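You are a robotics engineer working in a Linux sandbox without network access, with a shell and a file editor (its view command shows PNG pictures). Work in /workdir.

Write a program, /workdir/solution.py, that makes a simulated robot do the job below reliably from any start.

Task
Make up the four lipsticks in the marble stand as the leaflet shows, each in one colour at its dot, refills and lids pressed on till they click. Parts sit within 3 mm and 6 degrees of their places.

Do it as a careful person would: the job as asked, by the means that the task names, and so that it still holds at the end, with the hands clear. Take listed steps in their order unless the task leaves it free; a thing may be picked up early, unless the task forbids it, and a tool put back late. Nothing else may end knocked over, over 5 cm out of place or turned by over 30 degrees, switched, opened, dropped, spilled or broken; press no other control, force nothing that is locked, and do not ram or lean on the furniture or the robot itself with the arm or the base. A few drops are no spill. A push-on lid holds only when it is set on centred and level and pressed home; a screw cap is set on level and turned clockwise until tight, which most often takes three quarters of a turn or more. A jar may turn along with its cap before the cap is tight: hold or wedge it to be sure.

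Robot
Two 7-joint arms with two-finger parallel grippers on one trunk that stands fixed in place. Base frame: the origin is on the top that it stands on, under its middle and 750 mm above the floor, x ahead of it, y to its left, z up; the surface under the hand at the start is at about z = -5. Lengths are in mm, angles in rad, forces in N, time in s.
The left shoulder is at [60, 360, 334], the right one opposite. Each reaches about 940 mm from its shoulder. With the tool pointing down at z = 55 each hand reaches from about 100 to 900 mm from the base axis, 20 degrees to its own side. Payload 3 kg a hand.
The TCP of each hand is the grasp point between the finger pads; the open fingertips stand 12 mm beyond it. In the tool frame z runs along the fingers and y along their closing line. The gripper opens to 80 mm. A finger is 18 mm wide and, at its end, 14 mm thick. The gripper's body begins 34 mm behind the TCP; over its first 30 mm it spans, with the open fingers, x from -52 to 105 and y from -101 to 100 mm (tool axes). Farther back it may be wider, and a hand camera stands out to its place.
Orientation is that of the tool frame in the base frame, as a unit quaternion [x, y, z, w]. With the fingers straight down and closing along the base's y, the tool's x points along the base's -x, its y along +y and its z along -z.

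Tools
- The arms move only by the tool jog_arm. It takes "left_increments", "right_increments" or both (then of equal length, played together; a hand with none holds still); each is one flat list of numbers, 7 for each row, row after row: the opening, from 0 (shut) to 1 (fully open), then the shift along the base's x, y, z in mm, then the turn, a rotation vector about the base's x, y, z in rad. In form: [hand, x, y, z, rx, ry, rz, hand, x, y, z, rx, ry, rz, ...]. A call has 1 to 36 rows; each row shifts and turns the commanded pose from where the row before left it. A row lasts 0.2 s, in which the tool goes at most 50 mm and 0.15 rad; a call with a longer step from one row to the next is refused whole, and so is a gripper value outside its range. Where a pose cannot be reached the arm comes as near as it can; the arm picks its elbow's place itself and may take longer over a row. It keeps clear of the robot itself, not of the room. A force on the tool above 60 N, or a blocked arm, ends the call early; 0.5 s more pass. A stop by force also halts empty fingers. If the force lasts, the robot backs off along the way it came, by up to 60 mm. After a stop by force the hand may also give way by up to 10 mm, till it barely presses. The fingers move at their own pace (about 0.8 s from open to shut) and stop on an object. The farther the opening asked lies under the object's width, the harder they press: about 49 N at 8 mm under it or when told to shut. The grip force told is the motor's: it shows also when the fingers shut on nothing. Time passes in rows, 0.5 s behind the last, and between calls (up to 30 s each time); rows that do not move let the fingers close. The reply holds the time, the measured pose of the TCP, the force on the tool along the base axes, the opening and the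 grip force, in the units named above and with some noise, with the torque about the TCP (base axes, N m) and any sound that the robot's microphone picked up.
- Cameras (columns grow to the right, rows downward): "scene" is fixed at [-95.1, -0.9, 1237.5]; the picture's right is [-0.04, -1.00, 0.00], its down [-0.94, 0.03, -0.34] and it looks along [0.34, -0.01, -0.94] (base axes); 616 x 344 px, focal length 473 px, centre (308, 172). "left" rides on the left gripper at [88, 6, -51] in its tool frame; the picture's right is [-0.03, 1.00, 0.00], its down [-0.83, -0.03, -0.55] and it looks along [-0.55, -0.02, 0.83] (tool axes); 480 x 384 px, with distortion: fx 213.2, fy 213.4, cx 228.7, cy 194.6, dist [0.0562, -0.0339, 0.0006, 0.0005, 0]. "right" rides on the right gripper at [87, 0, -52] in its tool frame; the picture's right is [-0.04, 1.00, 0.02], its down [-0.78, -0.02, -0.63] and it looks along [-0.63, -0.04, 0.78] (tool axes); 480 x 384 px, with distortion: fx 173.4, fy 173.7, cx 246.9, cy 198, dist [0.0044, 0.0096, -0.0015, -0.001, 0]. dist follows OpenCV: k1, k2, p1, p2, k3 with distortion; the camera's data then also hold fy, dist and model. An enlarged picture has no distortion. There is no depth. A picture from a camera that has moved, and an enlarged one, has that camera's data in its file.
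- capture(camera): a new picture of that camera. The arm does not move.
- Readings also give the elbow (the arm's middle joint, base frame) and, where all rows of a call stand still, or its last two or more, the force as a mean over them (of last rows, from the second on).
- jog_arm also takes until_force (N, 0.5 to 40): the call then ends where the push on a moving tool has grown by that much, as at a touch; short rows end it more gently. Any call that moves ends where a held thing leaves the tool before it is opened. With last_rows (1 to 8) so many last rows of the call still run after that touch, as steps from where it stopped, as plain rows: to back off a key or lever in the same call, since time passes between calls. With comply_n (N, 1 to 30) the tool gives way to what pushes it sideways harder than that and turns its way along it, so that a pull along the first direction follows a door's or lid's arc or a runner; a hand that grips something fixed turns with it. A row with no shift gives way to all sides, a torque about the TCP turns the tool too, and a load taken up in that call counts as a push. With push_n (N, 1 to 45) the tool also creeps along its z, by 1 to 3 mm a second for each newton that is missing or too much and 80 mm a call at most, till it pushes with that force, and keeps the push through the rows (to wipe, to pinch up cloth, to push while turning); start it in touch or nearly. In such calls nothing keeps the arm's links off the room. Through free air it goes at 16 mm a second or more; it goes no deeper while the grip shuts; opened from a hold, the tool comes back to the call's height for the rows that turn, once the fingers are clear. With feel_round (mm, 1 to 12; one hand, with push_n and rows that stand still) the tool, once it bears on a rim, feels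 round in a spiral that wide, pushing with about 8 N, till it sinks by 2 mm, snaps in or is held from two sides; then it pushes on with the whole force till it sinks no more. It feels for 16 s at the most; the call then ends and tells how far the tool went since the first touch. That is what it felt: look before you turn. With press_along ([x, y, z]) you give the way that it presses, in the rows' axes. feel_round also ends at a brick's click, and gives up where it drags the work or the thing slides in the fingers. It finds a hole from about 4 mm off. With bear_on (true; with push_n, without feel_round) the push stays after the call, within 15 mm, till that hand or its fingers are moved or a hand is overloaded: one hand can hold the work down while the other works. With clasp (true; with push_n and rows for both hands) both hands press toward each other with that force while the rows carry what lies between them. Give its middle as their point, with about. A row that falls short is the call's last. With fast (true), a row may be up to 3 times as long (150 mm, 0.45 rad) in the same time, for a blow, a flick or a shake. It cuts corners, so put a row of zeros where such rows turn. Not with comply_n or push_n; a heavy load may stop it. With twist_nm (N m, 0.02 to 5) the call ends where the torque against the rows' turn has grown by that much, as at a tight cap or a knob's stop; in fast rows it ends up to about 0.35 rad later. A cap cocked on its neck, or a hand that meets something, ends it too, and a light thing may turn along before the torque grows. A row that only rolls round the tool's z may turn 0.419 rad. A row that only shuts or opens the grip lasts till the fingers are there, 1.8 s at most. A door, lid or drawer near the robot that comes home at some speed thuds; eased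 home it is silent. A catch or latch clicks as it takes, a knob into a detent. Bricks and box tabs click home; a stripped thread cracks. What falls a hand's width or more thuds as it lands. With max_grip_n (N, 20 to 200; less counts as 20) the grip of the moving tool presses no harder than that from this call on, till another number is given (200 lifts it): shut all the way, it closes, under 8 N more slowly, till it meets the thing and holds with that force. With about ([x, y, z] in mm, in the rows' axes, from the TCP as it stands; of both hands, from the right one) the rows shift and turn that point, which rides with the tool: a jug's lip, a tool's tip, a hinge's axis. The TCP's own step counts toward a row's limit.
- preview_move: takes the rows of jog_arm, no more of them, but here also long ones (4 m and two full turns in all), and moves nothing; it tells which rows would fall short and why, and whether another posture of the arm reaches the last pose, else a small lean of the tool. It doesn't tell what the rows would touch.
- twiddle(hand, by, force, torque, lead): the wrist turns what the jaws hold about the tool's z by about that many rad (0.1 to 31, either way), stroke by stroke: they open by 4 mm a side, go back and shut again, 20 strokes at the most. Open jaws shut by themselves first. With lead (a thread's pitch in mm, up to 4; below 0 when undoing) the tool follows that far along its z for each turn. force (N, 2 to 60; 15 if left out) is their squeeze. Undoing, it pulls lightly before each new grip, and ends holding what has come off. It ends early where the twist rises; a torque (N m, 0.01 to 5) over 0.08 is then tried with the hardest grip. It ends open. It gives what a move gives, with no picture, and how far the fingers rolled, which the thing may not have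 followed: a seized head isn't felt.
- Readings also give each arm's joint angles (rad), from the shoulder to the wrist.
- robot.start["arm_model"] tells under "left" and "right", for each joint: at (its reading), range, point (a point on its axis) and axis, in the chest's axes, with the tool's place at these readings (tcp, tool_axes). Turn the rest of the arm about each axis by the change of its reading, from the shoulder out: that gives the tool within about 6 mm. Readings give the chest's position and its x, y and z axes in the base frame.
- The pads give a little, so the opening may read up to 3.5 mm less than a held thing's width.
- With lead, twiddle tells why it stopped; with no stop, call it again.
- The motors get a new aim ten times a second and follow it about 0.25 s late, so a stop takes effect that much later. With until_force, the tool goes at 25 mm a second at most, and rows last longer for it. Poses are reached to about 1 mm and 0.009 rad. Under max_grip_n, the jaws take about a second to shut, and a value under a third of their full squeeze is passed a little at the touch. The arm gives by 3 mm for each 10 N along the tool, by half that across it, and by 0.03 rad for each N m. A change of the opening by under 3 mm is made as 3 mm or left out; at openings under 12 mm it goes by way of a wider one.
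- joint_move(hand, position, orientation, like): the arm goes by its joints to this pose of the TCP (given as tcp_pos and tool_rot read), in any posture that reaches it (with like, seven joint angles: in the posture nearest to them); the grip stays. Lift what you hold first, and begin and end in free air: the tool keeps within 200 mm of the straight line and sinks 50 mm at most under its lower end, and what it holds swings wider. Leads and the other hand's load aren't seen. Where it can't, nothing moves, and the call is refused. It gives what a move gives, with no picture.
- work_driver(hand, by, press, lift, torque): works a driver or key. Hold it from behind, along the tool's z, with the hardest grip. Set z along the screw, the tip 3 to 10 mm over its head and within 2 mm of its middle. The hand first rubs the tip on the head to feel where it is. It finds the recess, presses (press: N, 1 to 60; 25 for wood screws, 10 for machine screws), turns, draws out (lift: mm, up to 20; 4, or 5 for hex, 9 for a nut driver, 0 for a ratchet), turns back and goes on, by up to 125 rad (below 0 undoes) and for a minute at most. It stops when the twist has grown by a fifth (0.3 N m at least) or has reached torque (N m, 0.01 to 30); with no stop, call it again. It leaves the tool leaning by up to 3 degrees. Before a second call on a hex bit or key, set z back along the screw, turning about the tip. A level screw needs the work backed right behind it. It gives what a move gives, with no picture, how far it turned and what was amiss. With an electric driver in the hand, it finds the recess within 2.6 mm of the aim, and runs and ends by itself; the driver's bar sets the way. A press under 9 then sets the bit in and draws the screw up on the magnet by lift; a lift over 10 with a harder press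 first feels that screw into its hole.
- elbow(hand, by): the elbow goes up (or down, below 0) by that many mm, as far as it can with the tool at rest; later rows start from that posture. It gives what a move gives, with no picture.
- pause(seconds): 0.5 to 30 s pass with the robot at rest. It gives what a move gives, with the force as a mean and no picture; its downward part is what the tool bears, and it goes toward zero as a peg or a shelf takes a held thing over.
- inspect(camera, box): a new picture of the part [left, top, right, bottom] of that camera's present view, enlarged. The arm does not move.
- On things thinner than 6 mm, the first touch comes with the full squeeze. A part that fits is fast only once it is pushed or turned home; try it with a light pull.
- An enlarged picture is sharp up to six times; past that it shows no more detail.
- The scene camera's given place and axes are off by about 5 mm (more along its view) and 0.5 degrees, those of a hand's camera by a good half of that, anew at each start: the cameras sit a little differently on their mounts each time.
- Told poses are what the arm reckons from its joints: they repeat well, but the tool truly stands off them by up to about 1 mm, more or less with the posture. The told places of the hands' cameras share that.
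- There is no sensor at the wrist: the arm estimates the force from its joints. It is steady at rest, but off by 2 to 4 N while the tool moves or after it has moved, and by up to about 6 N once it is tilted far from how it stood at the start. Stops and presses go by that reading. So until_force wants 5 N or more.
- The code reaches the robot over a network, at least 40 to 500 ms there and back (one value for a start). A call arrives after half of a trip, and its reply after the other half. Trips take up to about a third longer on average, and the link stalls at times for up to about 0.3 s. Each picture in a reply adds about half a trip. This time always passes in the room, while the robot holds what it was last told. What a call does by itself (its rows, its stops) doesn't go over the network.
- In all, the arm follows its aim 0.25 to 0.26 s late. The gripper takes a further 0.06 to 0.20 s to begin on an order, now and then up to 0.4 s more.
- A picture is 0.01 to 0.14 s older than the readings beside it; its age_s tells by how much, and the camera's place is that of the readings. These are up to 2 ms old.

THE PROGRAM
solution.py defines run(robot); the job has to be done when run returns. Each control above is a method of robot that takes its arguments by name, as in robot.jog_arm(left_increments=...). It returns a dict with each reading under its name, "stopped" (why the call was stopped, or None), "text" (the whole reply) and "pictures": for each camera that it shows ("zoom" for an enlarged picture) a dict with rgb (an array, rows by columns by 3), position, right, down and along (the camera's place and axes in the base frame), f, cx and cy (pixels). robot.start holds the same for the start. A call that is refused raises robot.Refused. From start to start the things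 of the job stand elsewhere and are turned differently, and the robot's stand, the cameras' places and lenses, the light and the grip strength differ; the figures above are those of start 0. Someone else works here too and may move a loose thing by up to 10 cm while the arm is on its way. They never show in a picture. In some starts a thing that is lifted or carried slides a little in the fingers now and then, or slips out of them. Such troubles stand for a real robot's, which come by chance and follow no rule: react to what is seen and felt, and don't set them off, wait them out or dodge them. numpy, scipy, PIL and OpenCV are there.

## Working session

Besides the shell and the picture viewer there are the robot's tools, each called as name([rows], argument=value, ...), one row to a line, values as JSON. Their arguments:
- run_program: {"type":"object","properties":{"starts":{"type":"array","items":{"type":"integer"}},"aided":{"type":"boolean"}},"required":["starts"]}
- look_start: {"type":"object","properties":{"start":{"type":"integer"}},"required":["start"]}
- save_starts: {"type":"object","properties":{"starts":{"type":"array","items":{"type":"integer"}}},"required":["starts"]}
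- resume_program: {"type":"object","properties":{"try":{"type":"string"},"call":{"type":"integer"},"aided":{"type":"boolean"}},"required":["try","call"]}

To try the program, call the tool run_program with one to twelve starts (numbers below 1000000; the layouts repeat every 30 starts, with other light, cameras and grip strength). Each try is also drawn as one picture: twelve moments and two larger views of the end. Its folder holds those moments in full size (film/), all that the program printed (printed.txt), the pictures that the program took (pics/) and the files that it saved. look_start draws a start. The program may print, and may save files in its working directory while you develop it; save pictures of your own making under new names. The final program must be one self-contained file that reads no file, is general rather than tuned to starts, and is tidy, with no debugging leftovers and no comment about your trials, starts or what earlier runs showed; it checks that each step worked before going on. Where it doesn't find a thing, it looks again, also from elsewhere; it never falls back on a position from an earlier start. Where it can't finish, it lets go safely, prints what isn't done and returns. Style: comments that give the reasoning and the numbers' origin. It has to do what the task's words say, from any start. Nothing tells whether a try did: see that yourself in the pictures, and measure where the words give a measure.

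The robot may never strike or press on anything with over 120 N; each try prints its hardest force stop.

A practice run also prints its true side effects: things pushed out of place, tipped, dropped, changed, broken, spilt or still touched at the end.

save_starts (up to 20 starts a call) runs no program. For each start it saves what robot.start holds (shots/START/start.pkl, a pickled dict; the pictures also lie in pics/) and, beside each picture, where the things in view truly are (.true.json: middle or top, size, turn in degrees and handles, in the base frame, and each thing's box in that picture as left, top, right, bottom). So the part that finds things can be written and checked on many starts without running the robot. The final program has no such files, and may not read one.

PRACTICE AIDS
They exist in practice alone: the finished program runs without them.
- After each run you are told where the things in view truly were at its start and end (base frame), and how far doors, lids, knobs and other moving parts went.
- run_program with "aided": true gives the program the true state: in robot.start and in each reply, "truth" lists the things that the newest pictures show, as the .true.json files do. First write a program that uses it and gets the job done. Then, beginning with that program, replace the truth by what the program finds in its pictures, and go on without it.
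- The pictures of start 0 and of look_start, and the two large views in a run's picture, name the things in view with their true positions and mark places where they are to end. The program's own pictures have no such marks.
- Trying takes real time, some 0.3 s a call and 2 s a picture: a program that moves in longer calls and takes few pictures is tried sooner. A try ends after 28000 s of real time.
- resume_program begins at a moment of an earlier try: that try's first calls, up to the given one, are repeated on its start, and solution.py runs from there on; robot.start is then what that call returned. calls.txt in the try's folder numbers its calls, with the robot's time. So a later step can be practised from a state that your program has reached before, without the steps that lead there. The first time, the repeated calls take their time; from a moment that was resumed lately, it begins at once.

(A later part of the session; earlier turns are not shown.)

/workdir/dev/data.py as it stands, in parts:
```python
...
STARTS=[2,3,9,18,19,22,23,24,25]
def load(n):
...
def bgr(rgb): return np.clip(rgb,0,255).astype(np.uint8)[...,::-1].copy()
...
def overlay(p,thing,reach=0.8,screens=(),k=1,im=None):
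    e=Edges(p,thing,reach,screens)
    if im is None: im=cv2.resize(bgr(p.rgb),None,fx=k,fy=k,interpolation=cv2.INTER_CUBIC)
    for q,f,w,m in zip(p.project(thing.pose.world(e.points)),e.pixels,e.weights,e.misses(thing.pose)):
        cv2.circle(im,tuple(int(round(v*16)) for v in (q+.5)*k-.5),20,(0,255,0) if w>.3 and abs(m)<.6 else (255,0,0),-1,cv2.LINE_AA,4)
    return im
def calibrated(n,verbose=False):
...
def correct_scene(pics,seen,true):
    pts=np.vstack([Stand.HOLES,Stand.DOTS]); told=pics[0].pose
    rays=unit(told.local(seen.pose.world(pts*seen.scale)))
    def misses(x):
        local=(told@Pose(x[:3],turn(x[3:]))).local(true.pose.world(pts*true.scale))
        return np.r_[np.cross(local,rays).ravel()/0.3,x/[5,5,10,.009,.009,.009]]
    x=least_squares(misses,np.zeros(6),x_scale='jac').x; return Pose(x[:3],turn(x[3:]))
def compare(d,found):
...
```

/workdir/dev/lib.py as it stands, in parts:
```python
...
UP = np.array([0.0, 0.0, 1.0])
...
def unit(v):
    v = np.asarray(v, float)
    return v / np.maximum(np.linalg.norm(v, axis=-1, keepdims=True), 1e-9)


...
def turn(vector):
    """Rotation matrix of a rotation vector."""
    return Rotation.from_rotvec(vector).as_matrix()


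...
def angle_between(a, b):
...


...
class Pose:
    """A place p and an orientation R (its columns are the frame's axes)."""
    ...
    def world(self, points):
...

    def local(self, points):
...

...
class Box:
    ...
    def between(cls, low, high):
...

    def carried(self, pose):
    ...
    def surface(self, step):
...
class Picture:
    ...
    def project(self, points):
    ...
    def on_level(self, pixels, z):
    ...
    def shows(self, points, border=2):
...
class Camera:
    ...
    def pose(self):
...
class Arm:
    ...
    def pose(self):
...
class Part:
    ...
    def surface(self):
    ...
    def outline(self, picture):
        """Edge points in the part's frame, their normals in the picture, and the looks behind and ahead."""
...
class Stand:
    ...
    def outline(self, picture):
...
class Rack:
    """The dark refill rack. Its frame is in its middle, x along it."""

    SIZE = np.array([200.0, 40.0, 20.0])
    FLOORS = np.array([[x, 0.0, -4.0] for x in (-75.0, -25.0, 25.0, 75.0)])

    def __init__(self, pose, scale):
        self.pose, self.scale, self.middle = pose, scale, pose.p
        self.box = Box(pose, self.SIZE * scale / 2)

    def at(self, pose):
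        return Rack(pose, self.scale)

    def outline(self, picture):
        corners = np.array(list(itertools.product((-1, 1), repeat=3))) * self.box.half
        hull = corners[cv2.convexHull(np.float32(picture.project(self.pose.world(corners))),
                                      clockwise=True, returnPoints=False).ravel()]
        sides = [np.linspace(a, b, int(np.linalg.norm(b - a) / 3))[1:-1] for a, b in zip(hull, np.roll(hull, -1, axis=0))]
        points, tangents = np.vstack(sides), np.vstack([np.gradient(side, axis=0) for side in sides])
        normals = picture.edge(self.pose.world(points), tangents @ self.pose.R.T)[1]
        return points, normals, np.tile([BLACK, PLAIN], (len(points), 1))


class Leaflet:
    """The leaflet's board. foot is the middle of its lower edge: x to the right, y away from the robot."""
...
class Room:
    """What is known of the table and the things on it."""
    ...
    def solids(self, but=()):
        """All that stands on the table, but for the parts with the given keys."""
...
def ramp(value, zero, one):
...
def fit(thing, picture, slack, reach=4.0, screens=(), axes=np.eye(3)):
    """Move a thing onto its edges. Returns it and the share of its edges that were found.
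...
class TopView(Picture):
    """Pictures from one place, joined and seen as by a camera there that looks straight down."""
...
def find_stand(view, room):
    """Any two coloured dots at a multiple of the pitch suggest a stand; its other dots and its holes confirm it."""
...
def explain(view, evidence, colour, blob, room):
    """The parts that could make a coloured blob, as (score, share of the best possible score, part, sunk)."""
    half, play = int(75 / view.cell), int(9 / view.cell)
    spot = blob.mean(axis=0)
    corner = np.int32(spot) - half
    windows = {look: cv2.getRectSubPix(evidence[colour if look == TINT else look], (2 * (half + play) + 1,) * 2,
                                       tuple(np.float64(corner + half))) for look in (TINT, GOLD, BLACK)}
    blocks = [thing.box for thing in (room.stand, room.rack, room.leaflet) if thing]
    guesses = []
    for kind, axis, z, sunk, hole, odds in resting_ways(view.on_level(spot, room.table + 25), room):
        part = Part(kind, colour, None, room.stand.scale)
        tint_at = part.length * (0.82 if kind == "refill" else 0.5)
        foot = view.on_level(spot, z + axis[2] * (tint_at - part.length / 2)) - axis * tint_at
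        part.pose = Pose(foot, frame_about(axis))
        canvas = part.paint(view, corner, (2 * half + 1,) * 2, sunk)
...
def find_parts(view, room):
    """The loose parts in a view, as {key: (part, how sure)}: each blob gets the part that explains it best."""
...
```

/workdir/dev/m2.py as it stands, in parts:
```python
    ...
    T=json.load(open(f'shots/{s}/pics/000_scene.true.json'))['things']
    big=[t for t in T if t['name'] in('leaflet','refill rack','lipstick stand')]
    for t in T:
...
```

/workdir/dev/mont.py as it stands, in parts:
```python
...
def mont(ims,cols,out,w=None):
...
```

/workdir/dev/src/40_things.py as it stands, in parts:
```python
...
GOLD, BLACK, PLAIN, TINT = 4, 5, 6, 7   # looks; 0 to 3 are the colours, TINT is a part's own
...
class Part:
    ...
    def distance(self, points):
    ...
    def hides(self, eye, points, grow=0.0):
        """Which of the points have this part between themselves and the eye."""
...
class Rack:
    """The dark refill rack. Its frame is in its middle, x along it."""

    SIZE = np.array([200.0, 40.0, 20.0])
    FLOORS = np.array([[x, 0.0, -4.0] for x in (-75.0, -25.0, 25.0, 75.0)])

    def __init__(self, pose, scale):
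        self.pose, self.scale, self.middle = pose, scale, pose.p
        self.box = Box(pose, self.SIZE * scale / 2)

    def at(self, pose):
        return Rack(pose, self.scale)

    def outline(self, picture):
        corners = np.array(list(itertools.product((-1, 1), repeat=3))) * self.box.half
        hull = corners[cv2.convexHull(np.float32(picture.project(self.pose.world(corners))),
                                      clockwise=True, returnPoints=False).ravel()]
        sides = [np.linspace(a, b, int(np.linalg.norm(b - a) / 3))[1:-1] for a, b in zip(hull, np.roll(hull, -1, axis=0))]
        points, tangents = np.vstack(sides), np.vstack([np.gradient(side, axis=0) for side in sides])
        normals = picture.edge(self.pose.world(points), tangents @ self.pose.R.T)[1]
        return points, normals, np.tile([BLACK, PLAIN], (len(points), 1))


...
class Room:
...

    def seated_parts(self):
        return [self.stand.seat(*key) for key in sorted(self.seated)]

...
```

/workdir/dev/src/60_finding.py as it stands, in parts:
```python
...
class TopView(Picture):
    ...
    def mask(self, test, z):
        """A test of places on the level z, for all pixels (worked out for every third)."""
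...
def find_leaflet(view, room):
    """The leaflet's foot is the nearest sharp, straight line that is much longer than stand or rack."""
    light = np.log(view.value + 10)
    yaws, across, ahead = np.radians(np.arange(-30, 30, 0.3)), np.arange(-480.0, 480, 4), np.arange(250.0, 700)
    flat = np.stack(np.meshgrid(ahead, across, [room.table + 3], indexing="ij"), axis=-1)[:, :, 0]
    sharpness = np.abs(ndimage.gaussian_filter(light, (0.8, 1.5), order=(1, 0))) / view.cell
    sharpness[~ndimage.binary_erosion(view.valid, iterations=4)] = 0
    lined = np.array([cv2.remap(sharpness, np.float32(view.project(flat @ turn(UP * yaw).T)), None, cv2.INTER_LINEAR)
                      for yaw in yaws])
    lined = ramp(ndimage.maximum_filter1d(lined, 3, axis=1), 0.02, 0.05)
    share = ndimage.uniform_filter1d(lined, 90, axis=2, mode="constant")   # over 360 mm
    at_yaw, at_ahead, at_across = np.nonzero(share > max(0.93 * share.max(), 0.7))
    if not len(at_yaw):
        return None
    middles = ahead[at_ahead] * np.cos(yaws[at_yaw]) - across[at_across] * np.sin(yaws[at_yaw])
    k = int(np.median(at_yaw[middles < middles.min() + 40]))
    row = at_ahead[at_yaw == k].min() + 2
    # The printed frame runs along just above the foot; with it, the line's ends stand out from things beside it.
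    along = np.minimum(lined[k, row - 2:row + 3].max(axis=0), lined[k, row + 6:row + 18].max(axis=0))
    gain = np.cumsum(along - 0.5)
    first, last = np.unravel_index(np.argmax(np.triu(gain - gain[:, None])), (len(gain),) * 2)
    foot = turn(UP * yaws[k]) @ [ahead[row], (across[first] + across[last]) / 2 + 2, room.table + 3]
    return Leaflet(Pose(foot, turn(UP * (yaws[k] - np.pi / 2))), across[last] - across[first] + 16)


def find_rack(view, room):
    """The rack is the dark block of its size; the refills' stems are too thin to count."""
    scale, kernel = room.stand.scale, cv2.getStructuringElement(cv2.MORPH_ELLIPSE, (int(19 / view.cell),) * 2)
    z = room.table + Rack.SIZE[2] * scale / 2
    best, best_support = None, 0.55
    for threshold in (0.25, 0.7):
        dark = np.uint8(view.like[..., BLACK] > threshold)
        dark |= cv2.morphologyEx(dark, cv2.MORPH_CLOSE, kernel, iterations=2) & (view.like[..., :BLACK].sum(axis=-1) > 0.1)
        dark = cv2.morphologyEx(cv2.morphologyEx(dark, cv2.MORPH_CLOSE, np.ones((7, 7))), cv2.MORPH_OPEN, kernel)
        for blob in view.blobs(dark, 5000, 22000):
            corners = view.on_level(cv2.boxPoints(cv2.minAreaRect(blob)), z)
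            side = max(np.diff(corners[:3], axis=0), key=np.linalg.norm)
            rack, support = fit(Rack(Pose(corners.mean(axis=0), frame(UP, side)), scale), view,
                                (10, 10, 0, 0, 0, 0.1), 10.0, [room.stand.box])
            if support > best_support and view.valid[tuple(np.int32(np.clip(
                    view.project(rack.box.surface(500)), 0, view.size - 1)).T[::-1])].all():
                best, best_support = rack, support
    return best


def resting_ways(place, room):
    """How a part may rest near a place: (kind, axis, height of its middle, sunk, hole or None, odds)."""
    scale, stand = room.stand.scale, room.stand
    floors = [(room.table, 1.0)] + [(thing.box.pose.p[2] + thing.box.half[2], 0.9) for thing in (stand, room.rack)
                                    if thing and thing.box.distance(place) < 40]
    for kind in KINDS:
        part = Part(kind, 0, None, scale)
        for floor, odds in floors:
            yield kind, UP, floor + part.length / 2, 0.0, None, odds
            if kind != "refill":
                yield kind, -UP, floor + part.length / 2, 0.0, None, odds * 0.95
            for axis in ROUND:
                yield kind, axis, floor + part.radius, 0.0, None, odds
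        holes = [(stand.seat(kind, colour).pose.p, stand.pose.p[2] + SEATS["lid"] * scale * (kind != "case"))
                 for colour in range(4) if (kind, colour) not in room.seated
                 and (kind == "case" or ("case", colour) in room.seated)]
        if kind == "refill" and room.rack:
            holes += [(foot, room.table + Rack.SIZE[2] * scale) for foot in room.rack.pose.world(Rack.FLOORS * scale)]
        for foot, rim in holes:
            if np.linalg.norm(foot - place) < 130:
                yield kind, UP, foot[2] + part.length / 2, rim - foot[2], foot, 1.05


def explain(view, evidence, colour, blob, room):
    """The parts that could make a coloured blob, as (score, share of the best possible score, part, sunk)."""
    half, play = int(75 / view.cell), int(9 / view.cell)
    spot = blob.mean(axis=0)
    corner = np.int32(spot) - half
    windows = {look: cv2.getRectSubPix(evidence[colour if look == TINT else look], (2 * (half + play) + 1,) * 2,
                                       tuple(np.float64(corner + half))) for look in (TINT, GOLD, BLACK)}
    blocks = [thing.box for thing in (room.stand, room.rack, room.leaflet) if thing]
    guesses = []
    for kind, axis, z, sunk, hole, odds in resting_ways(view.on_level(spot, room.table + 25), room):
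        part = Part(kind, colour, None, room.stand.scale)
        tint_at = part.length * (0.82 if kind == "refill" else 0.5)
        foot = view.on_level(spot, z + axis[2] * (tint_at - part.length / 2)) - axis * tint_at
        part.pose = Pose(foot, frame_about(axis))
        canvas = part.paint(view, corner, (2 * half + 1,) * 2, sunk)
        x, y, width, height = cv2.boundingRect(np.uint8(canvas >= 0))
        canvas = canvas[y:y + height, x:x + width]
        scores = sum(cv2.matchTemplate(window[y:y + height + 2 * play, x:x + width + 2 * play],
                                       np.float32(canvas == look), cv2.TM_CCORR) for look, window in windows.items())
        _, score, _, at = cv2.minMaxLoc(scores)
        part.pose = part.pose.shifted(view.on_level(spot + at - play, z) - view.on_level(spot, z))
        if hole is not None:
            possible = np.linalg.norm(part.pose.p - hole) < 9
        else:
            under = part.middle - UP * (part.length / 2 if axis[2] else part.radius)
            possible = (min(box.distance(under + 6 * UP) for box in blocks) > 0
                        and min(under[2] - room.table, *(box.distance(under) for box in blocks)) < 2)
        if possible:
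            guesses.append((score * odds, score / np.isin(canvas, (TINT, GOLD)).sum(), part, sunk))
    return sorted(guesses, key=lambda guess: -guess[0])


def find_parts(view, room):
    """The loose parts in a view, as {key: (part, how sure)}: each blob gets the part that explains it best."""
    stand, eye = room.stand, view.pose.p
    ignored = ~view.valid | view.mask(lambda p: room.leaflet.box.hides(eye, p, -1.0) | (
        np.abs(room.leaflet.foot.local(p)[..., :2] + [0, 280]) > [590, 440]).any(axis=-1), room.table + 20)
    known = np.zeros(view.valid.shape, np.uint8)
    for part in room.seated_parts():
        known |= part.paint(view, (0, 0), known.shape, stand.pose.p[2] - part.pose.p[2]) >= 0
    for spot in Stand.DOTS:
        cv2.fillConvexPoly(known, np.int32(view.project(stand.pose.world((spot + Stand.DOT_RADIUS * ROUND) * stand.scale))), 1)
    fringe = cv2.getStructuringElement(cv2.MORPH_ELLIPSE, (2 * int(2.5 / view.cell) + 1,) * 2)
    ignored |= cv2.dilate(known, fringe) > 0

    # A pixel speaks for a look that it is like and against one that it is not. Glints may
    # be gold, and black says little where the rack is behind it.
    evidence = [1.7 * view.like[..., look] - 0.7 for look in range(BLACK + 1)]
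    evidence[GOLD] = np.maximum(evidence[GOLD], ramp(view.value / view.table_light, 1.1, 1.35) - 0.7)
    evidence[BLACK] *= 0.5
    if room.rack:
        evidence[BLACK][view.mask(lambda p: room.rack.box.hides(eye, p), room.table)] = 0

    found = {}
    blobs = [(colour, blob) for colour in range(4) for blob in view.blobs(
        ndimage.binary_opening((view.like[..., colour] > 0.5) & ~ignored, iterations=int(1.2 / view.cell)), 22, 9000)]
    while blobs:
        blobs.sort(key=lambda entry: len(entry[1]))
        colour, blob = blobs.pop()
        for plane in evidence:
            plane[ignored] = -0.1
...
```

View /workdir/dev/a.png

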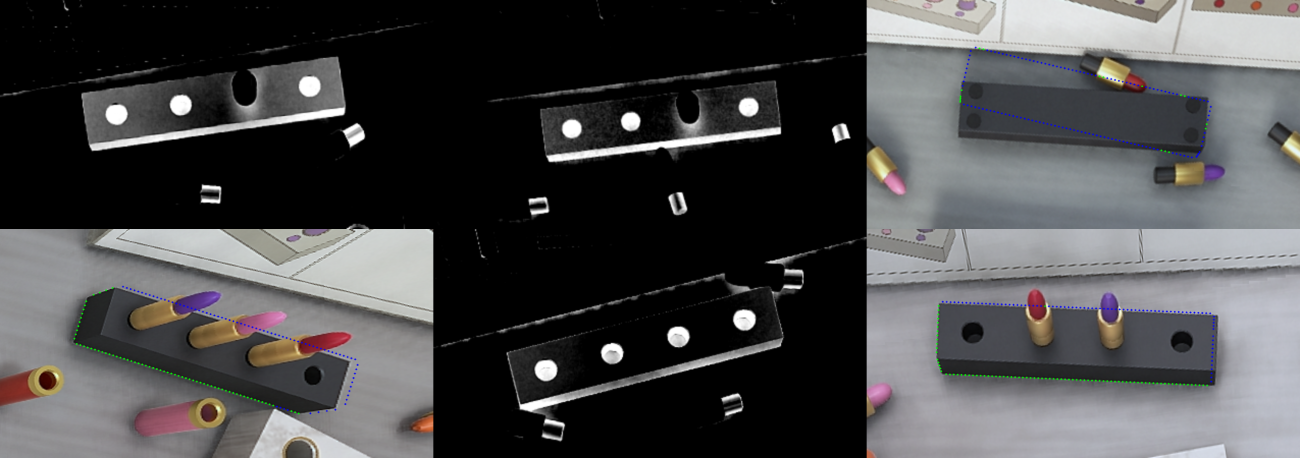

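```bash
cd /workdir/dev && python3 - <<'EOF'
import json
for n in range(0,30,3):
    T={t['name']:t for t in json.load(open(f'../shots/{n}/pics/000_scene.true.json'))['things']}
    if 'refill rack' in T: print(n,T['refill rack']['size'],round(T['refill rack']['size'][0]/200/(T['lipstick stand']['size'][0]/220),3),end='; ')
p='src/60_finding.py'; s=open(p).read()
a=s.index('def find_rack'); b=s.index('def resting_ways')
s=s[:a]+'''def find_rack(view, room):
    """The rack is the dark block of its size: its outline is tried at all places and turns."""
    scale = room.stand.scale
    near = room.rack.pose.p if room.rack else room.leaflet.foot.world([0, -60, 0])
    near = np.array([*near[:2], room.table + Rack.SIZE[2] * scale / 2])
    light = np.log(view.value + 10)
    slopes = np.dstack([ndimage.gaussian_filter(light, 0.7 / view.cell, order=order) for order in ((0, 1), (1, 0))])
    # All sharp edges count alike, and the soft ones of shadows not at all.
    slopes = unit(slopes) * ramp(np.linalg.norm(slopes, axis=-1, keepdims=True) / view.cell, 0.03, 0.07)
    stride, half = round(1.6 / view.cell), 100
    slopes = np.float32(cv2.GaussianBlur(slopes, (0, 0), 2.5 / view.cell))[::stride, ::stride]
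    slopes = np.pad(slopes, ((half, half), (half, half), (0, 0)))
    guesses = []
    for yaw in np.radians(np.arange(0, 180, 2.5)):
        rack = Rack(Pose(near, turn(UP * yaw)), scale)
        points, normals, _ = rack.outline(view)
        offsets = np.round((view.project(rack.pose.world(points)) - view.project(near)) / stride)
        kernel = np.zeros((2 * half + 1, 2 * half + 1, 2), np.float32)
        kernel[tuple(np.int32(np.clip(offsets + half, 0, 2 * half)).T[::-1])] = normals
        _, score, _, at = cv2.minMaxLoc(cv2.matchTemplate(slopes, kernel, cv2.TM_CCORR))
        guesses.append((score, rack.at(Pose(view.on_level(np.array(at) * stride, near[2]), rack.pose.R))))
    fits = [fit(rack, view, (5, 5, 0, 0, 0, 0.05), 6.0, room.solids(but=room.loose)[:1])
            for _, rack in sorted(guesses, key=lambda guess: -guess[0])[:5]]
    rack, support = max(fits, key=lambda result: result[1])
    return rack if support > 0.4 else None


'''+s[b:]
s=s.replace("room.solids(but=room.loose)[:1]","[room.stand.box]").replace("across[first] + 16)","across[first] + 4)")
open(p,'w').write(s)
EOF
sed -i '/assert abs/d' t9.py; python3 t9.py
```

```text
0 [188.0, 38.0, 19.0] 0.999; 3 [185.0, 37.0, 18.0] 1.002; 6 [187.0, 37.0, 19.0] 1.003; 9 [189.0, 38.0, 19.0] 1.004; 12 [192.0, 38.0, 19.0] 1.001; 15 [210.0, 42.0, 21.0] 1.0; 18 [192.0, 38.0, 19.0] 1.001; 21 [187.0, 37.0, 19.0] 0.999; 24 [203.0, 41.0, 20.0] 1.001; 27 [195.0, 39.0, 19.0] 1.002; 2 stand [ 8.52  2.68 -4.15] [0, 1, 2, 3] leaflet [0.71 2.47] 0.6 -8.0 rack (array([ 0.64, -0.41,  0.09]), 0)
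    MISS:case c1:1/1.3 MISS:case MISS:case r0:1/1.6 r1:1/1.7 r2:1/1.7 r3:1/1.3 l0:1/1.7 l1:1/1.7 l2:1/1.5 l3:1/1.6 n=9 [1.3 0.2 1.3 0.9 1.5 2.7]
3 stand [-5.98 -8.1  -2.2 ] [0, 1, 2, 3] leaflet [3.87 2.77] 0.5 -1.0 rack (array([1.26, 0.54, 0.27]), 0)
    c0:1/1.4 c1:1/1.4 MISS:case c3:1/1.4 r0:0/1.8 r1:0/1.7 r2:0/1.7 r3:1/1.3 l0:1/1.4 l1:0/1.7 l2:0/1.6 l3:1/1.6 n=11 [1.4 0.3 1.3 0.9 1.5 2.7]
9 stand [-1.6  -8.42 -0.35] [0, 1, 2, 3] leaflet [1.61 3.63] -0.2 6.0 rack (array([ 1.19, -0.05,  0.16]), 0)
    c0:1/1.4 c1:2/1.4 MISS:case c3:2/1.2 r0:1/1.7 r1:0/1.8 r2:1/1.5 r3:1/1.7 l0:1/1.5 l1:1/1.8 l2:1/1.6 l3:1/1.7 n=11 [1.3 0.1 1.2 0.8 1.4 2.6]
18 stand [-3.36  1.08  5.  ] [0, 1, 2, 3] leaflet [-3.74  2.85] -0.2 3.0 rack (array([ 0.07, -0.08, -0.41]), 0)
    c0:1/1.5 c1:1/1.1 c2:1/1.4 c3:1/1.4 r0:1/1.5 r1:1/1.7 r2:0/1.6 r3:1/1.8 l0:1/1.5 l1:1/1.8 l2:0/1.3 l3:1/1.6 n=12 [0.9 0.2 0.7 0.9 1.5 2.6]
19 stand [-6.15 20.81  5.6 ] [0, 1, 2, 3] leaflet [4.91 2.72] -0.3 8.0 rack (array([ 0.74, -1.83, -0.09]), 0)
    c0:1/1.6 c1:1/1.7 c2:1/1.5 c3:1/1.6 r0:1/1.7 r1:1/1.6 r2:1/1.7 r3:1/1.7 MISS:lid l1:1/1.7 l2:1/0.9 l3:1/1.4 n=11 [0.8 0.1 0.8 0.9 1.4 3.7]
22 stand [-4.22  3.82 -4.7 ] [0, 1, 2, 3] leaflet [-0.57  2.55] 0.1 10.0 rack (array([-117.23,  607.15,   -0.02]), -90)
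    c0:2/1.6 c1:2/1.8 c2:2/1.4 c3:1/1.3 r0:2/1.7 r1:2/1.5 r2:3/1.7 r3:2/1.5 l0:2/1.6 l1:1/1.8 l2:2/1.4 l3:2/1.6 n=12 [1.4 0.2 1.3 0.9 1.6 2.5]
23 stand [-8.98  4.77  4.65] [0, 1, 2, 3] leaflet [-4.89  4.  ] 0.2 10.0 rack (array([-0.21, -1.16,  0.23]), 0)
    c0:1/1.3 c1:1/1.3 c2:1/1.2 c3:1/1.2 r0:1/1.3 r1:1/1.4 r2:1/1.7 r3:1/1.4 l0:1/1.1 l1:1/1.6 l2:1/1.3 l3:1/1.5 n=12 [1.  0.3 0.9 1.  1.5 2.8]
24 stand [-8.98  2.39 -3.1 ] [0, 1, 2, 3] leaflet [-2.23  3.28] 0.0 2.0 rack (array([ 1.25, -0.17, -0.11]), 0)
    c0:3/1.3 c1:1/1.5 c2:2/1.2 c3:2/1.3 r0:2/1.8 r1:1/1.6 r2:0/1.2 r3:1/1.5 l0:1/1.4 l1:1/1.6 l2:1/1.4 l3:1/1.4 n=12 [1.  0.3 0.9 1.  1.6 2.8]
25 stand [-2.27  4.14 -1.65] [0, 1, 2, 3] leaflet [1.06 3.96] 0.4 13.0 rack (array([ 1.9 , -0.47, -0.31]), 0)
    MISS:case MISS:case c2:2/1.2 c3:1/1.0 r0:1/1.5 r1:0/1.7 r2:1/1.7 r3:1/1.4 l0:1/1.6 l1:0/1.5 l2:1/1.4 l3:0/1.7 n=10 [2.  0.2 1.9 1.  1.6 3.8]
```

```bash
cd /workdir/dev && cat >> data.py <<'EOF'
PAL=np.array([[255,0,0],[255,130,0],[255,120,220],[120,0,255],[200,255,0],[60,60,60],[0,0,0]],float)
def scene_room(n):
    d=calibrated(n); room=Room(); T=d['tag']('tile'); S=d['stand']
    s=find_stand(TopView(T,S.pose.p[:2]-160,S.pose.p[:2]+160,5,.8),room); C=correct_scene(T,s,S)
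    for p in T: p.pose=p.pose@C
    room.stand=S; room.table=d['table']; L=d['get']('leaflet')[0]; R=turn(UP*np.radians(L['yaw'])); c=np.array(L['centre']); c[2]=room.table+3
    room.leaflet=Leaflet(Pose(c-R[:,1]*(L['size'][1]/2+3),R),L['size'][0]); r=d['get']('rack')[0]
    room.rack=Rack(Pose([*r['centre'][:2],room.table+10*S.scale],turn(UP*np.radians(r['yaw']))),S.scale)
    return d,room,T
EOF
cat > t10.py <<'EOF'
from data import *
import lib
ims=[]
for n,kind,ids in [(19,'lid',(0,2)),(25,'case',(0,1,3)),(9,'case',(2,))]:
    d,room,T=scene_room(n)
    for i in ids:
        c=np.array(d['get'](kind)[i]['centre']); w=55 if n==19 else 32; v=TopView(T,c[:2]-w,c[:2]+w,c[2],.8)
        of=lib.explain; log=[]
        def f(*a,**k):
            r=of(*a,**k); log.append([(str(g[2]),round(g[1],2),round(fit(g[2],v,(3,3,0,0,0,.1),3)[1],2)) for g in r[:1]]); return r
        lib.explain=f; s=find_parts(v,room); lib.explain=of; print(n,i,log)
        ims.append(np.vstack([cv2.resize(bgr(x),(240,240),interpolation=cv2.INTER_NEAREST) for x in(v.rgb,v.like@PAL)]))
mont(ims,6,'a.png')
EOF
python3 t10.py | sed 's/np.float64//g'
```

```text
19 0 [[('red lid', (0.39), (0.3))], [('red lid', (0.34), (0.43))], [('orange refill', (-0.29), (0.02))]]
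19 2 [[('pink lid', (0.29), (0.43))], [('red refill', (0.35), (0.15))], [('pink lid', (-0.1), (0.29))], [('purple case', (0.41), (0.03))], [('red refill', (0.26), (0.14))], [('red refill', (0.35), (0.14))]]
25 0 [[('red case', (0.08), (0.69))], [('red case', (0.22), (0.69))], [('purple case', (0.31), (0.6))], [('pink case', (-0.2), (0.67))]]
25 1 [[('orange case', (0.05), (0.49))], [('orange case', (0.26), (0.67))]]
25 3 [[('purple case', (0.19), (0.67))], [('purple case', (0.33), (0.7))]]
9 2 [[('pink case', (0.22), (0.89))], [('pink case', (0.11), (0.89))]]
```

View /workdir/dev/a.png

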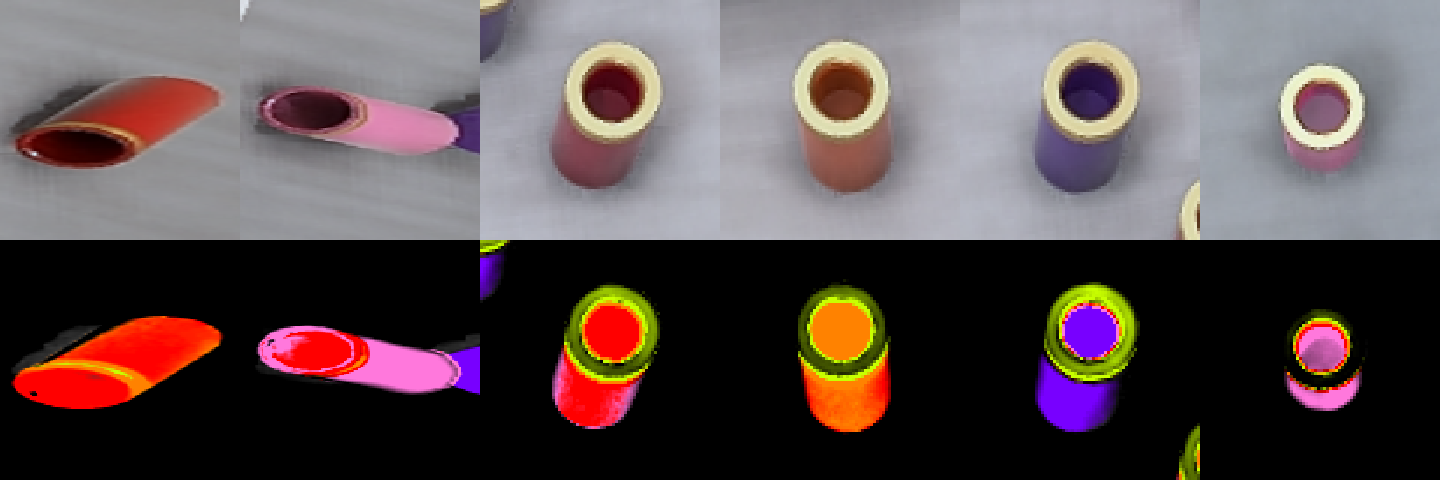

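```bash
cd /workdir/dev && python3 - <<'EOF'
p='src/60_finding.py'; s=open(p).read()
s=s.replace("half, play = int(75 / view.cell), int(9 / view.cell)","half, play = int(85 / view.cell), int(18 / view.cell)")
s=s.replace('''        canvas = canvas[y:y + height, x:x + width]
''','''        canvas = np.where(canvas == PLAIN, TINT, canvas)[y:y + height, x:x + width]
''')
s=s.replace('''    evidence = [1.7 * view.like[..., look] - 0.7 for look in range(BLACK + 1)]
    evidence[GOLD] = np.maximum(evidence[GOLD], ramp(view.value / view.table_light, 1.1, 1.35) - 0.7)
    evidence[BLACK] *= 0.5
''','''    tinted, glint = view.like[..., :4].sum(axis=-1), ramp(view.value / view.table_light, 1.1, 1.35)
    evidence = [1.3 * view.like[..., colour] + 0.4 * tinted - 0.7 for colour in range(4)]
    evidence.append(np.minimum(1.7 * view.like[..., GOLD] + 0.8 * glint * (1 - tinted) - 0.7, 1))
    evidence.append(0.8 * view.like[..., BLACK] - 0.3)
''')
s=s.replace('''    ignored = ~view.valid | view.mask(lambda p: room.leaflet.box.hides(eye, p, -1.0) | (
        np.abs(room.leaflet.foot.local(p)[..., :2] + [0, 280]) > [590, 440]).any(axis=-1), room.table + 20)
''','''    ignored = ~table_in(view, room)
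''')
s=s.replace('''def find_rack(view, room):''','''def table_in(view, room):
    """The pixels that show the table, and neither the leaflet's drawings nor the room beyond."""
    return view.valid & view.mask(
        lambda places: (room.tabletop().distance(places) < 1) & ~room.leaflet.box.hides(view.pose.p, places, -1.0),
        room.table)


def find_rack(view, room):''')
s=s.replace('''    stride, half = round(1.6 / view.cell), 100
''','''    slopes[~view.valid | view.mask(lambda places: np.linalg.norm(places - near, axis=-1) > 400, near[2])] = 0
    stride, half = round(1.6 / view.cell), 100
''')
s=s.replace('''    fits = [fit(rack, view, (5, 5, 0, 0, 0, 0.05), 6.0, [room.stand.box])
            for _, rack in sorted(guesses, key=lambda guess: -guess[0])[:5]]
    rack, support = max(fits, key=lambda result: result[1])
    return rack if support > 0.4 else None
''','''    score, rack = max(guesses, key=lambda guess: guess[0])
    rack, support = fit(rack, view, (5, 5, 0, 0, 0, 0.05), 7.0, [room.stand.box])
    print('rack',score,support)
    return rack if support > 0.4 else None
''')
open(p,'w').write(s)
p='src/40_things.py'; s=open(p).read()
s=s.replace('''    def seated_parts(self):''','''    def tabletop(self):
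        """The table is 1200 mm wide, and the leaflet stands at the middle of its far side."""
        return Box.between((-590, -720, -30), (590, 170, 0)).carried(self.leaflet.foot)

    def seated_parts(self):''')
open(p,'w').write(s)
EOF
python3 t9.py | sed 's/stand.*rack//'
```

```text
rack 56.291419982910156 0.6329113924050633
2  (array([ 0.64, -0.41,  0.09]), 0)
    MISS:case c1:1/1.5 MISS:case MISS:case r0:1/1.6 r1:1/1.7 r2:1/1.7 r3:1/1.4 l0:1/1.7 l1:1/1.7 l2:1/1.5 l3:1/1.6 n=9 [1.4 0.2 1.3 0.9 1.5 3. ]
rack 46.647178649902344 0.547945205479452
3  (array([1.26, 0.54, 0.27]), 0)
    c0:1/1.4 c1:1/1.7 MISS:case c3:1/1.4 r0:0/1.8 r1:0/1.8 r2:0/1.7 r3:1/1.3 l0:1/1.4 l1:0/1.7 l2:0/1.6 l3:1/1.6 n=11 [1.4 0.3 1.3 1.  1.5 2.7]
rack 48.27452087402344 0.5945945945945946
9  (array([ 1.19, -0.06,  0.16]), 0)
    c0:1/1.4 c1:2/1.5 c2:1/1.2 c3:2/1.2 r0:1/1.4 r1:0/1.8 r2:1/1.6 r3:1/1.7 l0:1/1.5 l1:1/1.8 l2:1/1.6 l3:1/1.7 n=12 [1.4 0.1 1.3 0.9 1.6 3.2]
rack 50.75914001464844 0.5933333333333334
18  (array([ 0.07, -0.08, -0.41]), 0)
    c0:1/1.4 c1:1/1.1 c2:1/1.4 c3:1/1.4 r0:1/1.5 r1:1/1.7 r2:0/1.7 r3:1/1.8 l0:1/1.5 l1:1/1.8 l2:0/1.3 l3:1/1.6 n=12 [0.9 0.2 0.8 1.  1.5 2.9]
rack 54.707786560058594 0.5
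19  (array([ 0.74, -1.83, -0.09]), 0)
    c0:1/1.7 c1:1/1.8 c2:1/1.5 c3:1/1.6 r0:1/1.7 r1:1/1.6 r2:1/1.7 r3:1/1.7 l0:1/1.3 l1:1/1.7 l2:1/1.0 l3:1/1.5 n=12 [0.9 0.1 0.8 1.  1.5 3.9]
rack 48.28412628173828 0.5882352941176471
22  (array([ 1.28, -1.45, -0.02]), 0)
    c0:2/1.6 c1:2/1.8 c2:2/1.5 c3:1/1.3 r0:2/1.8 r1:2/1.3 r2:3/1.8 r3:2/1.5 l0:2/1.6 l1:1/1.8 l2:2/1.4 l3:2/1.6 n=12 [1.5 0.2 1.3 1.  1.5 3.2]
rack 59.41297912597656 0.5945945945945946
23  (array([-0.21, -1.16,  0.23]), 0)
    c0:1/1.3 c1:1/1.4 c2:2/1.3 c3:1/1.2 r0:1/1.3 r1:1/1.4 r2:1/1.7 r3:1/1.4 l0:1/1.2 l1:1/1.6 l2:1/1.3 l3:1/1.5 n=12 [0.9 0.3 0.8 0.9 1.5 2.8]
rack 65.77569580078125 0.59375
24  (array([ 1.25, -0.18, -0.11]), 0)
    c0:3/1.2 c1:2/1.5 c2:2/1.3 c3:2/1.3 r0:2/1.8 r1:1/1.7 r2:0/1.2 r3:1/1.5 l0:1/1.4 l1:1/1.6 l2:1/1.4 l3:1/1.4 n=12 [1.  0.3 0.9 1.  1.6 3.2]
rack 67.05570983886719 0.5988372093023255
25  (array([ 1.9 , -0.47, -0.31]), 0)
    c0:3/1.1 c1:2/1.1 c2:2/1.3 c3:2/1.1 r0:1/1.6 r1:0/1.7 r2:1/1.8 r3:1/1.4 l0:1/1.6 l1:0/1.6 l2:1/1.4 l3:0/1.7 n=12 [2.  0.2 1.9 1.  1.6 3.4]
```

```bash
cd /workdir/dev && sed -i "/print('rack'/d" src/60_finding.py && cat > t10.py <<'EOF'
from data import *
import time
for n in STARTS:
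    d,room,T=scene_room(n); c=room.rack.pose.p
    v=TopView(T,c[:2]-150,c[:2]+150,c[2],.8); o=[]
    for sz in([200,40,20],[199,39,20],[199,39,19],[198,38,20],[201,41,20],[202,42,20]):
        Rack.SIZE=np.array(sz,float); o.append(fit(room.rack.at(room.rack.pose),v,(5,5,0,0,0,.05),5)[1])
    Rack.SIZE=np.array([200,40,20.]); print(n,np.array(o),end=' ')
    t0=time.time()
    for q in d['pics']:
        if q['tag']!='part': continue
        t=q['truth']; c=np.array(t['centre']); v=TopView([q['pic']],c[:2]-100,c[:2]+100,c[2],.6); f=find_parts(v,room)
        m=[(np.linalg.norm(p.middle-c),p,s) for p,s in f.values()]; m.sort(key=lambda a:a[0])
        allc=np.array([x['centre'] for x in d['truth']])
        if not m or m[0][0]>9: print('MISS',end=' ')
        for k,(e,p,s) in enumerate(m):
            i=np.argmin(np.linalg.norm(allc-p.middle,axis=1)); tt=d['truth'][i]; e=np.linalg.norm(allc[i]-p.middle)
            ok=tt['name'].endswith(p.kind) and abs(np.degrees(angle_between(p.axis,UP))-tt['tilt'])<30 and e<3
            if k==0 or not ok: print(('' if ok else 'WRONG(%.1f)'%q['pic'].shows(p.surface()).mean())+'%s%d/%.1f'%(p.kind[0],p.colour,s),end=' ')
    print()
    for p in d['tag']('wide')[:1]:
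        v=TopView([p],(0,-500),(600,500),10,.8); print('     wide',compare(d,find_parts(v,room)))
EOF
python3 t10.py
```

```text
2 [0.63 0.89 0.89 0.51 0.59 0.5 ] r0/1.7 r2/1.7 r3/1.1 r1/1.9 l0/1.7 l1/1.6 
     wide MISS:case c1:1/1.2 MISS:case MISS:case r0:1/1.1 r1:1/1.3 r2:1/1.1 MISS:refill l0:1/1.3 l1:1/1.3 l2:1/1.4 l3:1/1.5 n=8
3 [0.55 0.83 0.82 0.78 0.5  0.5 ] r0/1.6 r2/1.8 r3/1.2 c3/1.4 r1/1.7 l0/1.6 MISS WRONG(0.5)l3/1.0 
     wide c0:3/1.1 c1:1/1.6 MISS:case c3:1/1.3 r0:1/1.5 r1:0/1.6 r2:1/1.4 MISS:refill l0:2/1.5 l1:1/1.6 l2:0/1.3 l3:1/1.3 n=10
9 [0.59 0.81 0.81 0.78 0.53 0.5 ] r0/1.0 r1/1.8 r3/1.6 l0/1.5 l1/1.8 
     wide MISS:case c1:1/1.6 MISS:case c3:1/1.4 MISS:refill r1:0/1.7 r2:1/1.7 r3:1/1.5 WRONG:c0:5/1.0 l1:1/1.6 MISS:lid MISS:lid n=7
18 [0.59 0.92 0.92 0.8  0.51 0.52] r2/1.7 r0/1.2 r1/1.8 r3/1.7 l1/1.8 
     wide c0:1/1.2 c1:2/1.3 c2:1/1.0 c3:1/1.1 r0:2/1.0 r1:1/1.5 r2:1/1.3 r3:1/1.5 l0:1/1.4 l1:1/1.7 l2:0/1.3 MISS:lid n=11
19 [0.5  0.6  0.78 0.72 0.49 0.46] c0/1.6 c2/1.6 r0/1.3 r2/1.3 r3/1.4 c3/1.4 r1/1.8 l1/1.8 
     wide c0:1/1.1 MISS:case c2:4/0.9 MISS:case r0:1/1.2 r1:1/1.4 r2:1/1.3 r3:1/1.4 l0:2/1.0 l1:1/1.8 l2:1/1.3 l3:1/1.5 n=10
22 [0.59 0.9  0.88 0.51 0.48 0.48] c2/1.6 r0/1.7 MISS MISS r3/1.7 c1/1.7 l1/1.7 
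     wide c0:2/1.2 c1:1/1.4 c2:1/1.2 MISS:case r0:2/1.5 MISS:refill r2:3/1.4 r3:1/1.5 l0:3/1.1 l1:1/1.8 MISS:lid l3:1/1.5 n=9
23 [0.59 0.83 0.84 0.83 0.58 0.5 ] c0/1.6 c2/1.6 c3/1.5 r2/1.8 r0/1.2 r1/1.4 r3/1.4 l2/1.6 
     wide WRONG:r0:16/0.9 c1:2/1.1 MISS:case MISS:case MISS:refill r1:2/0.9 MISS:refill MISS:refill l0:1/0.9 l1:1/1.2 l2:4/0.9 l3:1/1.2 n=7
24 [0.59 0.88 0.88 0.85 0.5  0.49] r0/1.7 r2/1.4 r3/1.5 r1/1.7 
     wide c0:2/1.4 c1:1/1.4 MISS:case c3:1/1.2 r0:2/1.5 r1:1/1.6 r2:2/1.1 r3:1/1.4 l0:1/1.5 l1:1/1.5 l2:1/1.1 MISS:lid n=10
25 [0.6  0.61 0.84 0.82 0.6  0.29] r0/1.3 r2/1.9 MISS c3/1.6 r1/1.8 r3/1.2 l0/1.6 l2/1.6 
     wide c0:1/1.0 MISS:case c2:2/1.1 c3:2/1.0 MISS:refill r1:1/1.6 r2:1/1.0 MISS:refill l0:1/1.2 l1:1/1.3 l2:1/0.9 l3:1/1.7 n=9
```

```bash
cd /workdir/dev && python3 - <<'EOF'
p='src/40_things.py'; s=open(p).read()
s=s.replace("SIZE = np.array([200.0, 40.0, 20.0])","SIZE = np.array([199.0, 39.0, 19.5])").replace("[x, 0.0, -4.0]","[x, 0.0, -3.8]")
open(p,'w').write(s)
p='src/60_finding.py'; s=open(p).read()
s=s.replace('''    if room.rack:
        evidence[BLACK][view.mask(lambda p: room.rack.box.hides(eye, p), room.table)] = 0
''','''    for block in (stand, room.rack):
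        covered = view.mask(lambda places: block.box.hides(eye, places), room.table)
        evidence[BLACK][covered] = 0
        for plane in evidence:
            plane[covered] = np.maximum(plane[covered], -0.15)
''')
s=s.replace('''    # be gold, and black says little where the rack is behind it.''','''    # be gold, and where stand or rack are seen, they may be hiding the rest of a part.''')
open(p,'w').write(s)
EOF
cat > t11.py <<'EOF'
from data import *
ims=[]
for n in (22,9,2):
    d,room,T=scene_room(n)
    for q in d['pics']:
        if q['tag']!='part': continue
        t=q['truth']; c=np.array(t['centre'])
        if room.leaflet.box.distance(c)>45: continue
        v=TopView([q['pic']],c[:2]-100,c[:2]+100,c[2],.6); f=find_parts(v,room); im=bgr(q['pic'].rgb)
        for p,s in f.values(): im=overlay(q['pic'],p,screens=room.solids(),im=im); print(n,p,round(s,2),p.middle-c)
        ims.append(im)
mont(ims,4,'a.png',1400)
EOF
python3 t11.py
```

```text
9 red refill 0.97 [-0.64 -0.94  0.03]
```

View /workdir/dev/a.png

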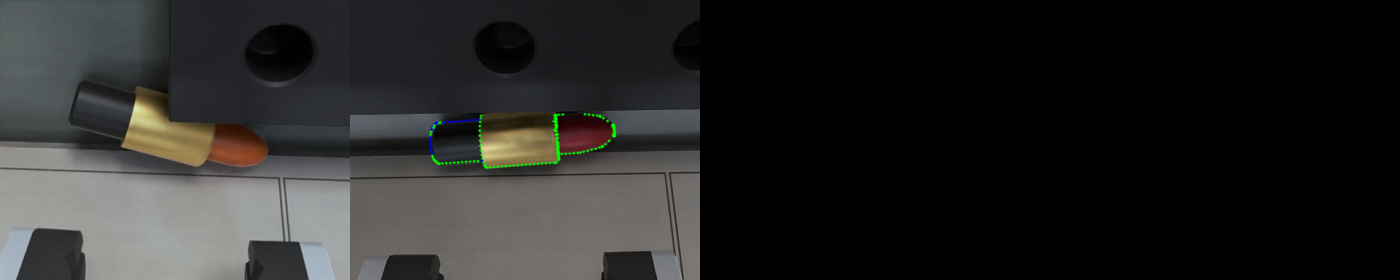

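```bash
cd /workdir/dev && python3 - <<'EOF'
p='src/60_finding.py'; s=open(p).read()
s=s.replace('''    return view.valid & view.mask(
        lambda places: (room.tabletop().distance(places) < 1) & ~room.leaflet.box.hides(view.pose.p, places, -1.0),
        room.table)
''','''    blank = 30.0   # the leaflet has no drawings up to this height
    return view.valid & view.mask(
        lambda places: (room.tabletop().distance(places) < blank) & ~room.leaflet.box.hides(view.pose.p, places),
        room.table + blank)
''')
s=s.replace('''        if possible:
            guesses''','''        if possible and not room.leaflet.box.hides(view.pose.p, part.middle, -2.0):
            guesses''')
open(p,'w').write(s)
EOF
python3 t11.py
python3 - <<'EOF'
import cv2,glob
ims=[cv2.imread(f'/workdir/shots/{n}/pics/000_scene.png') for n in (19,)]
im=cv2.resize(ims[0],None,fx=2,fy=2,interpolation=cv2.INTER_CUBIC); cv2.imwrite('/workdir/dev/a.png',im)
EOF
ls ../runs/013_start24/film; sed -n 1,12p ../runs/013_start24/calls.txt | cut -c1-260
```

```text
22 orange refill 1.62 [-0.72 -0.3  -0.28]
9 red refill 1.72 [-0.43 -0.84  0.03]
00_0s.png
01_7s.png
02_12s.png
03_26s.png
04_40s.png
05_51s.png
06_57s.png
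07_68s.png
08_79s.png
09_92s.png
10_98s.png
11_105s.png
1 0.2 s capture
2 0.9 s capture
3 1.5 s capture
4 3.4 s jog_arm
5 5.3 s joint_move
6 6.6 s jog_arm
7 8.0 s joint_move
8 8.4 s inspect
9 9.0 s inspect
10 9.6 s inspect
11 10.1 s inspect
12 10.8 s inspect
```

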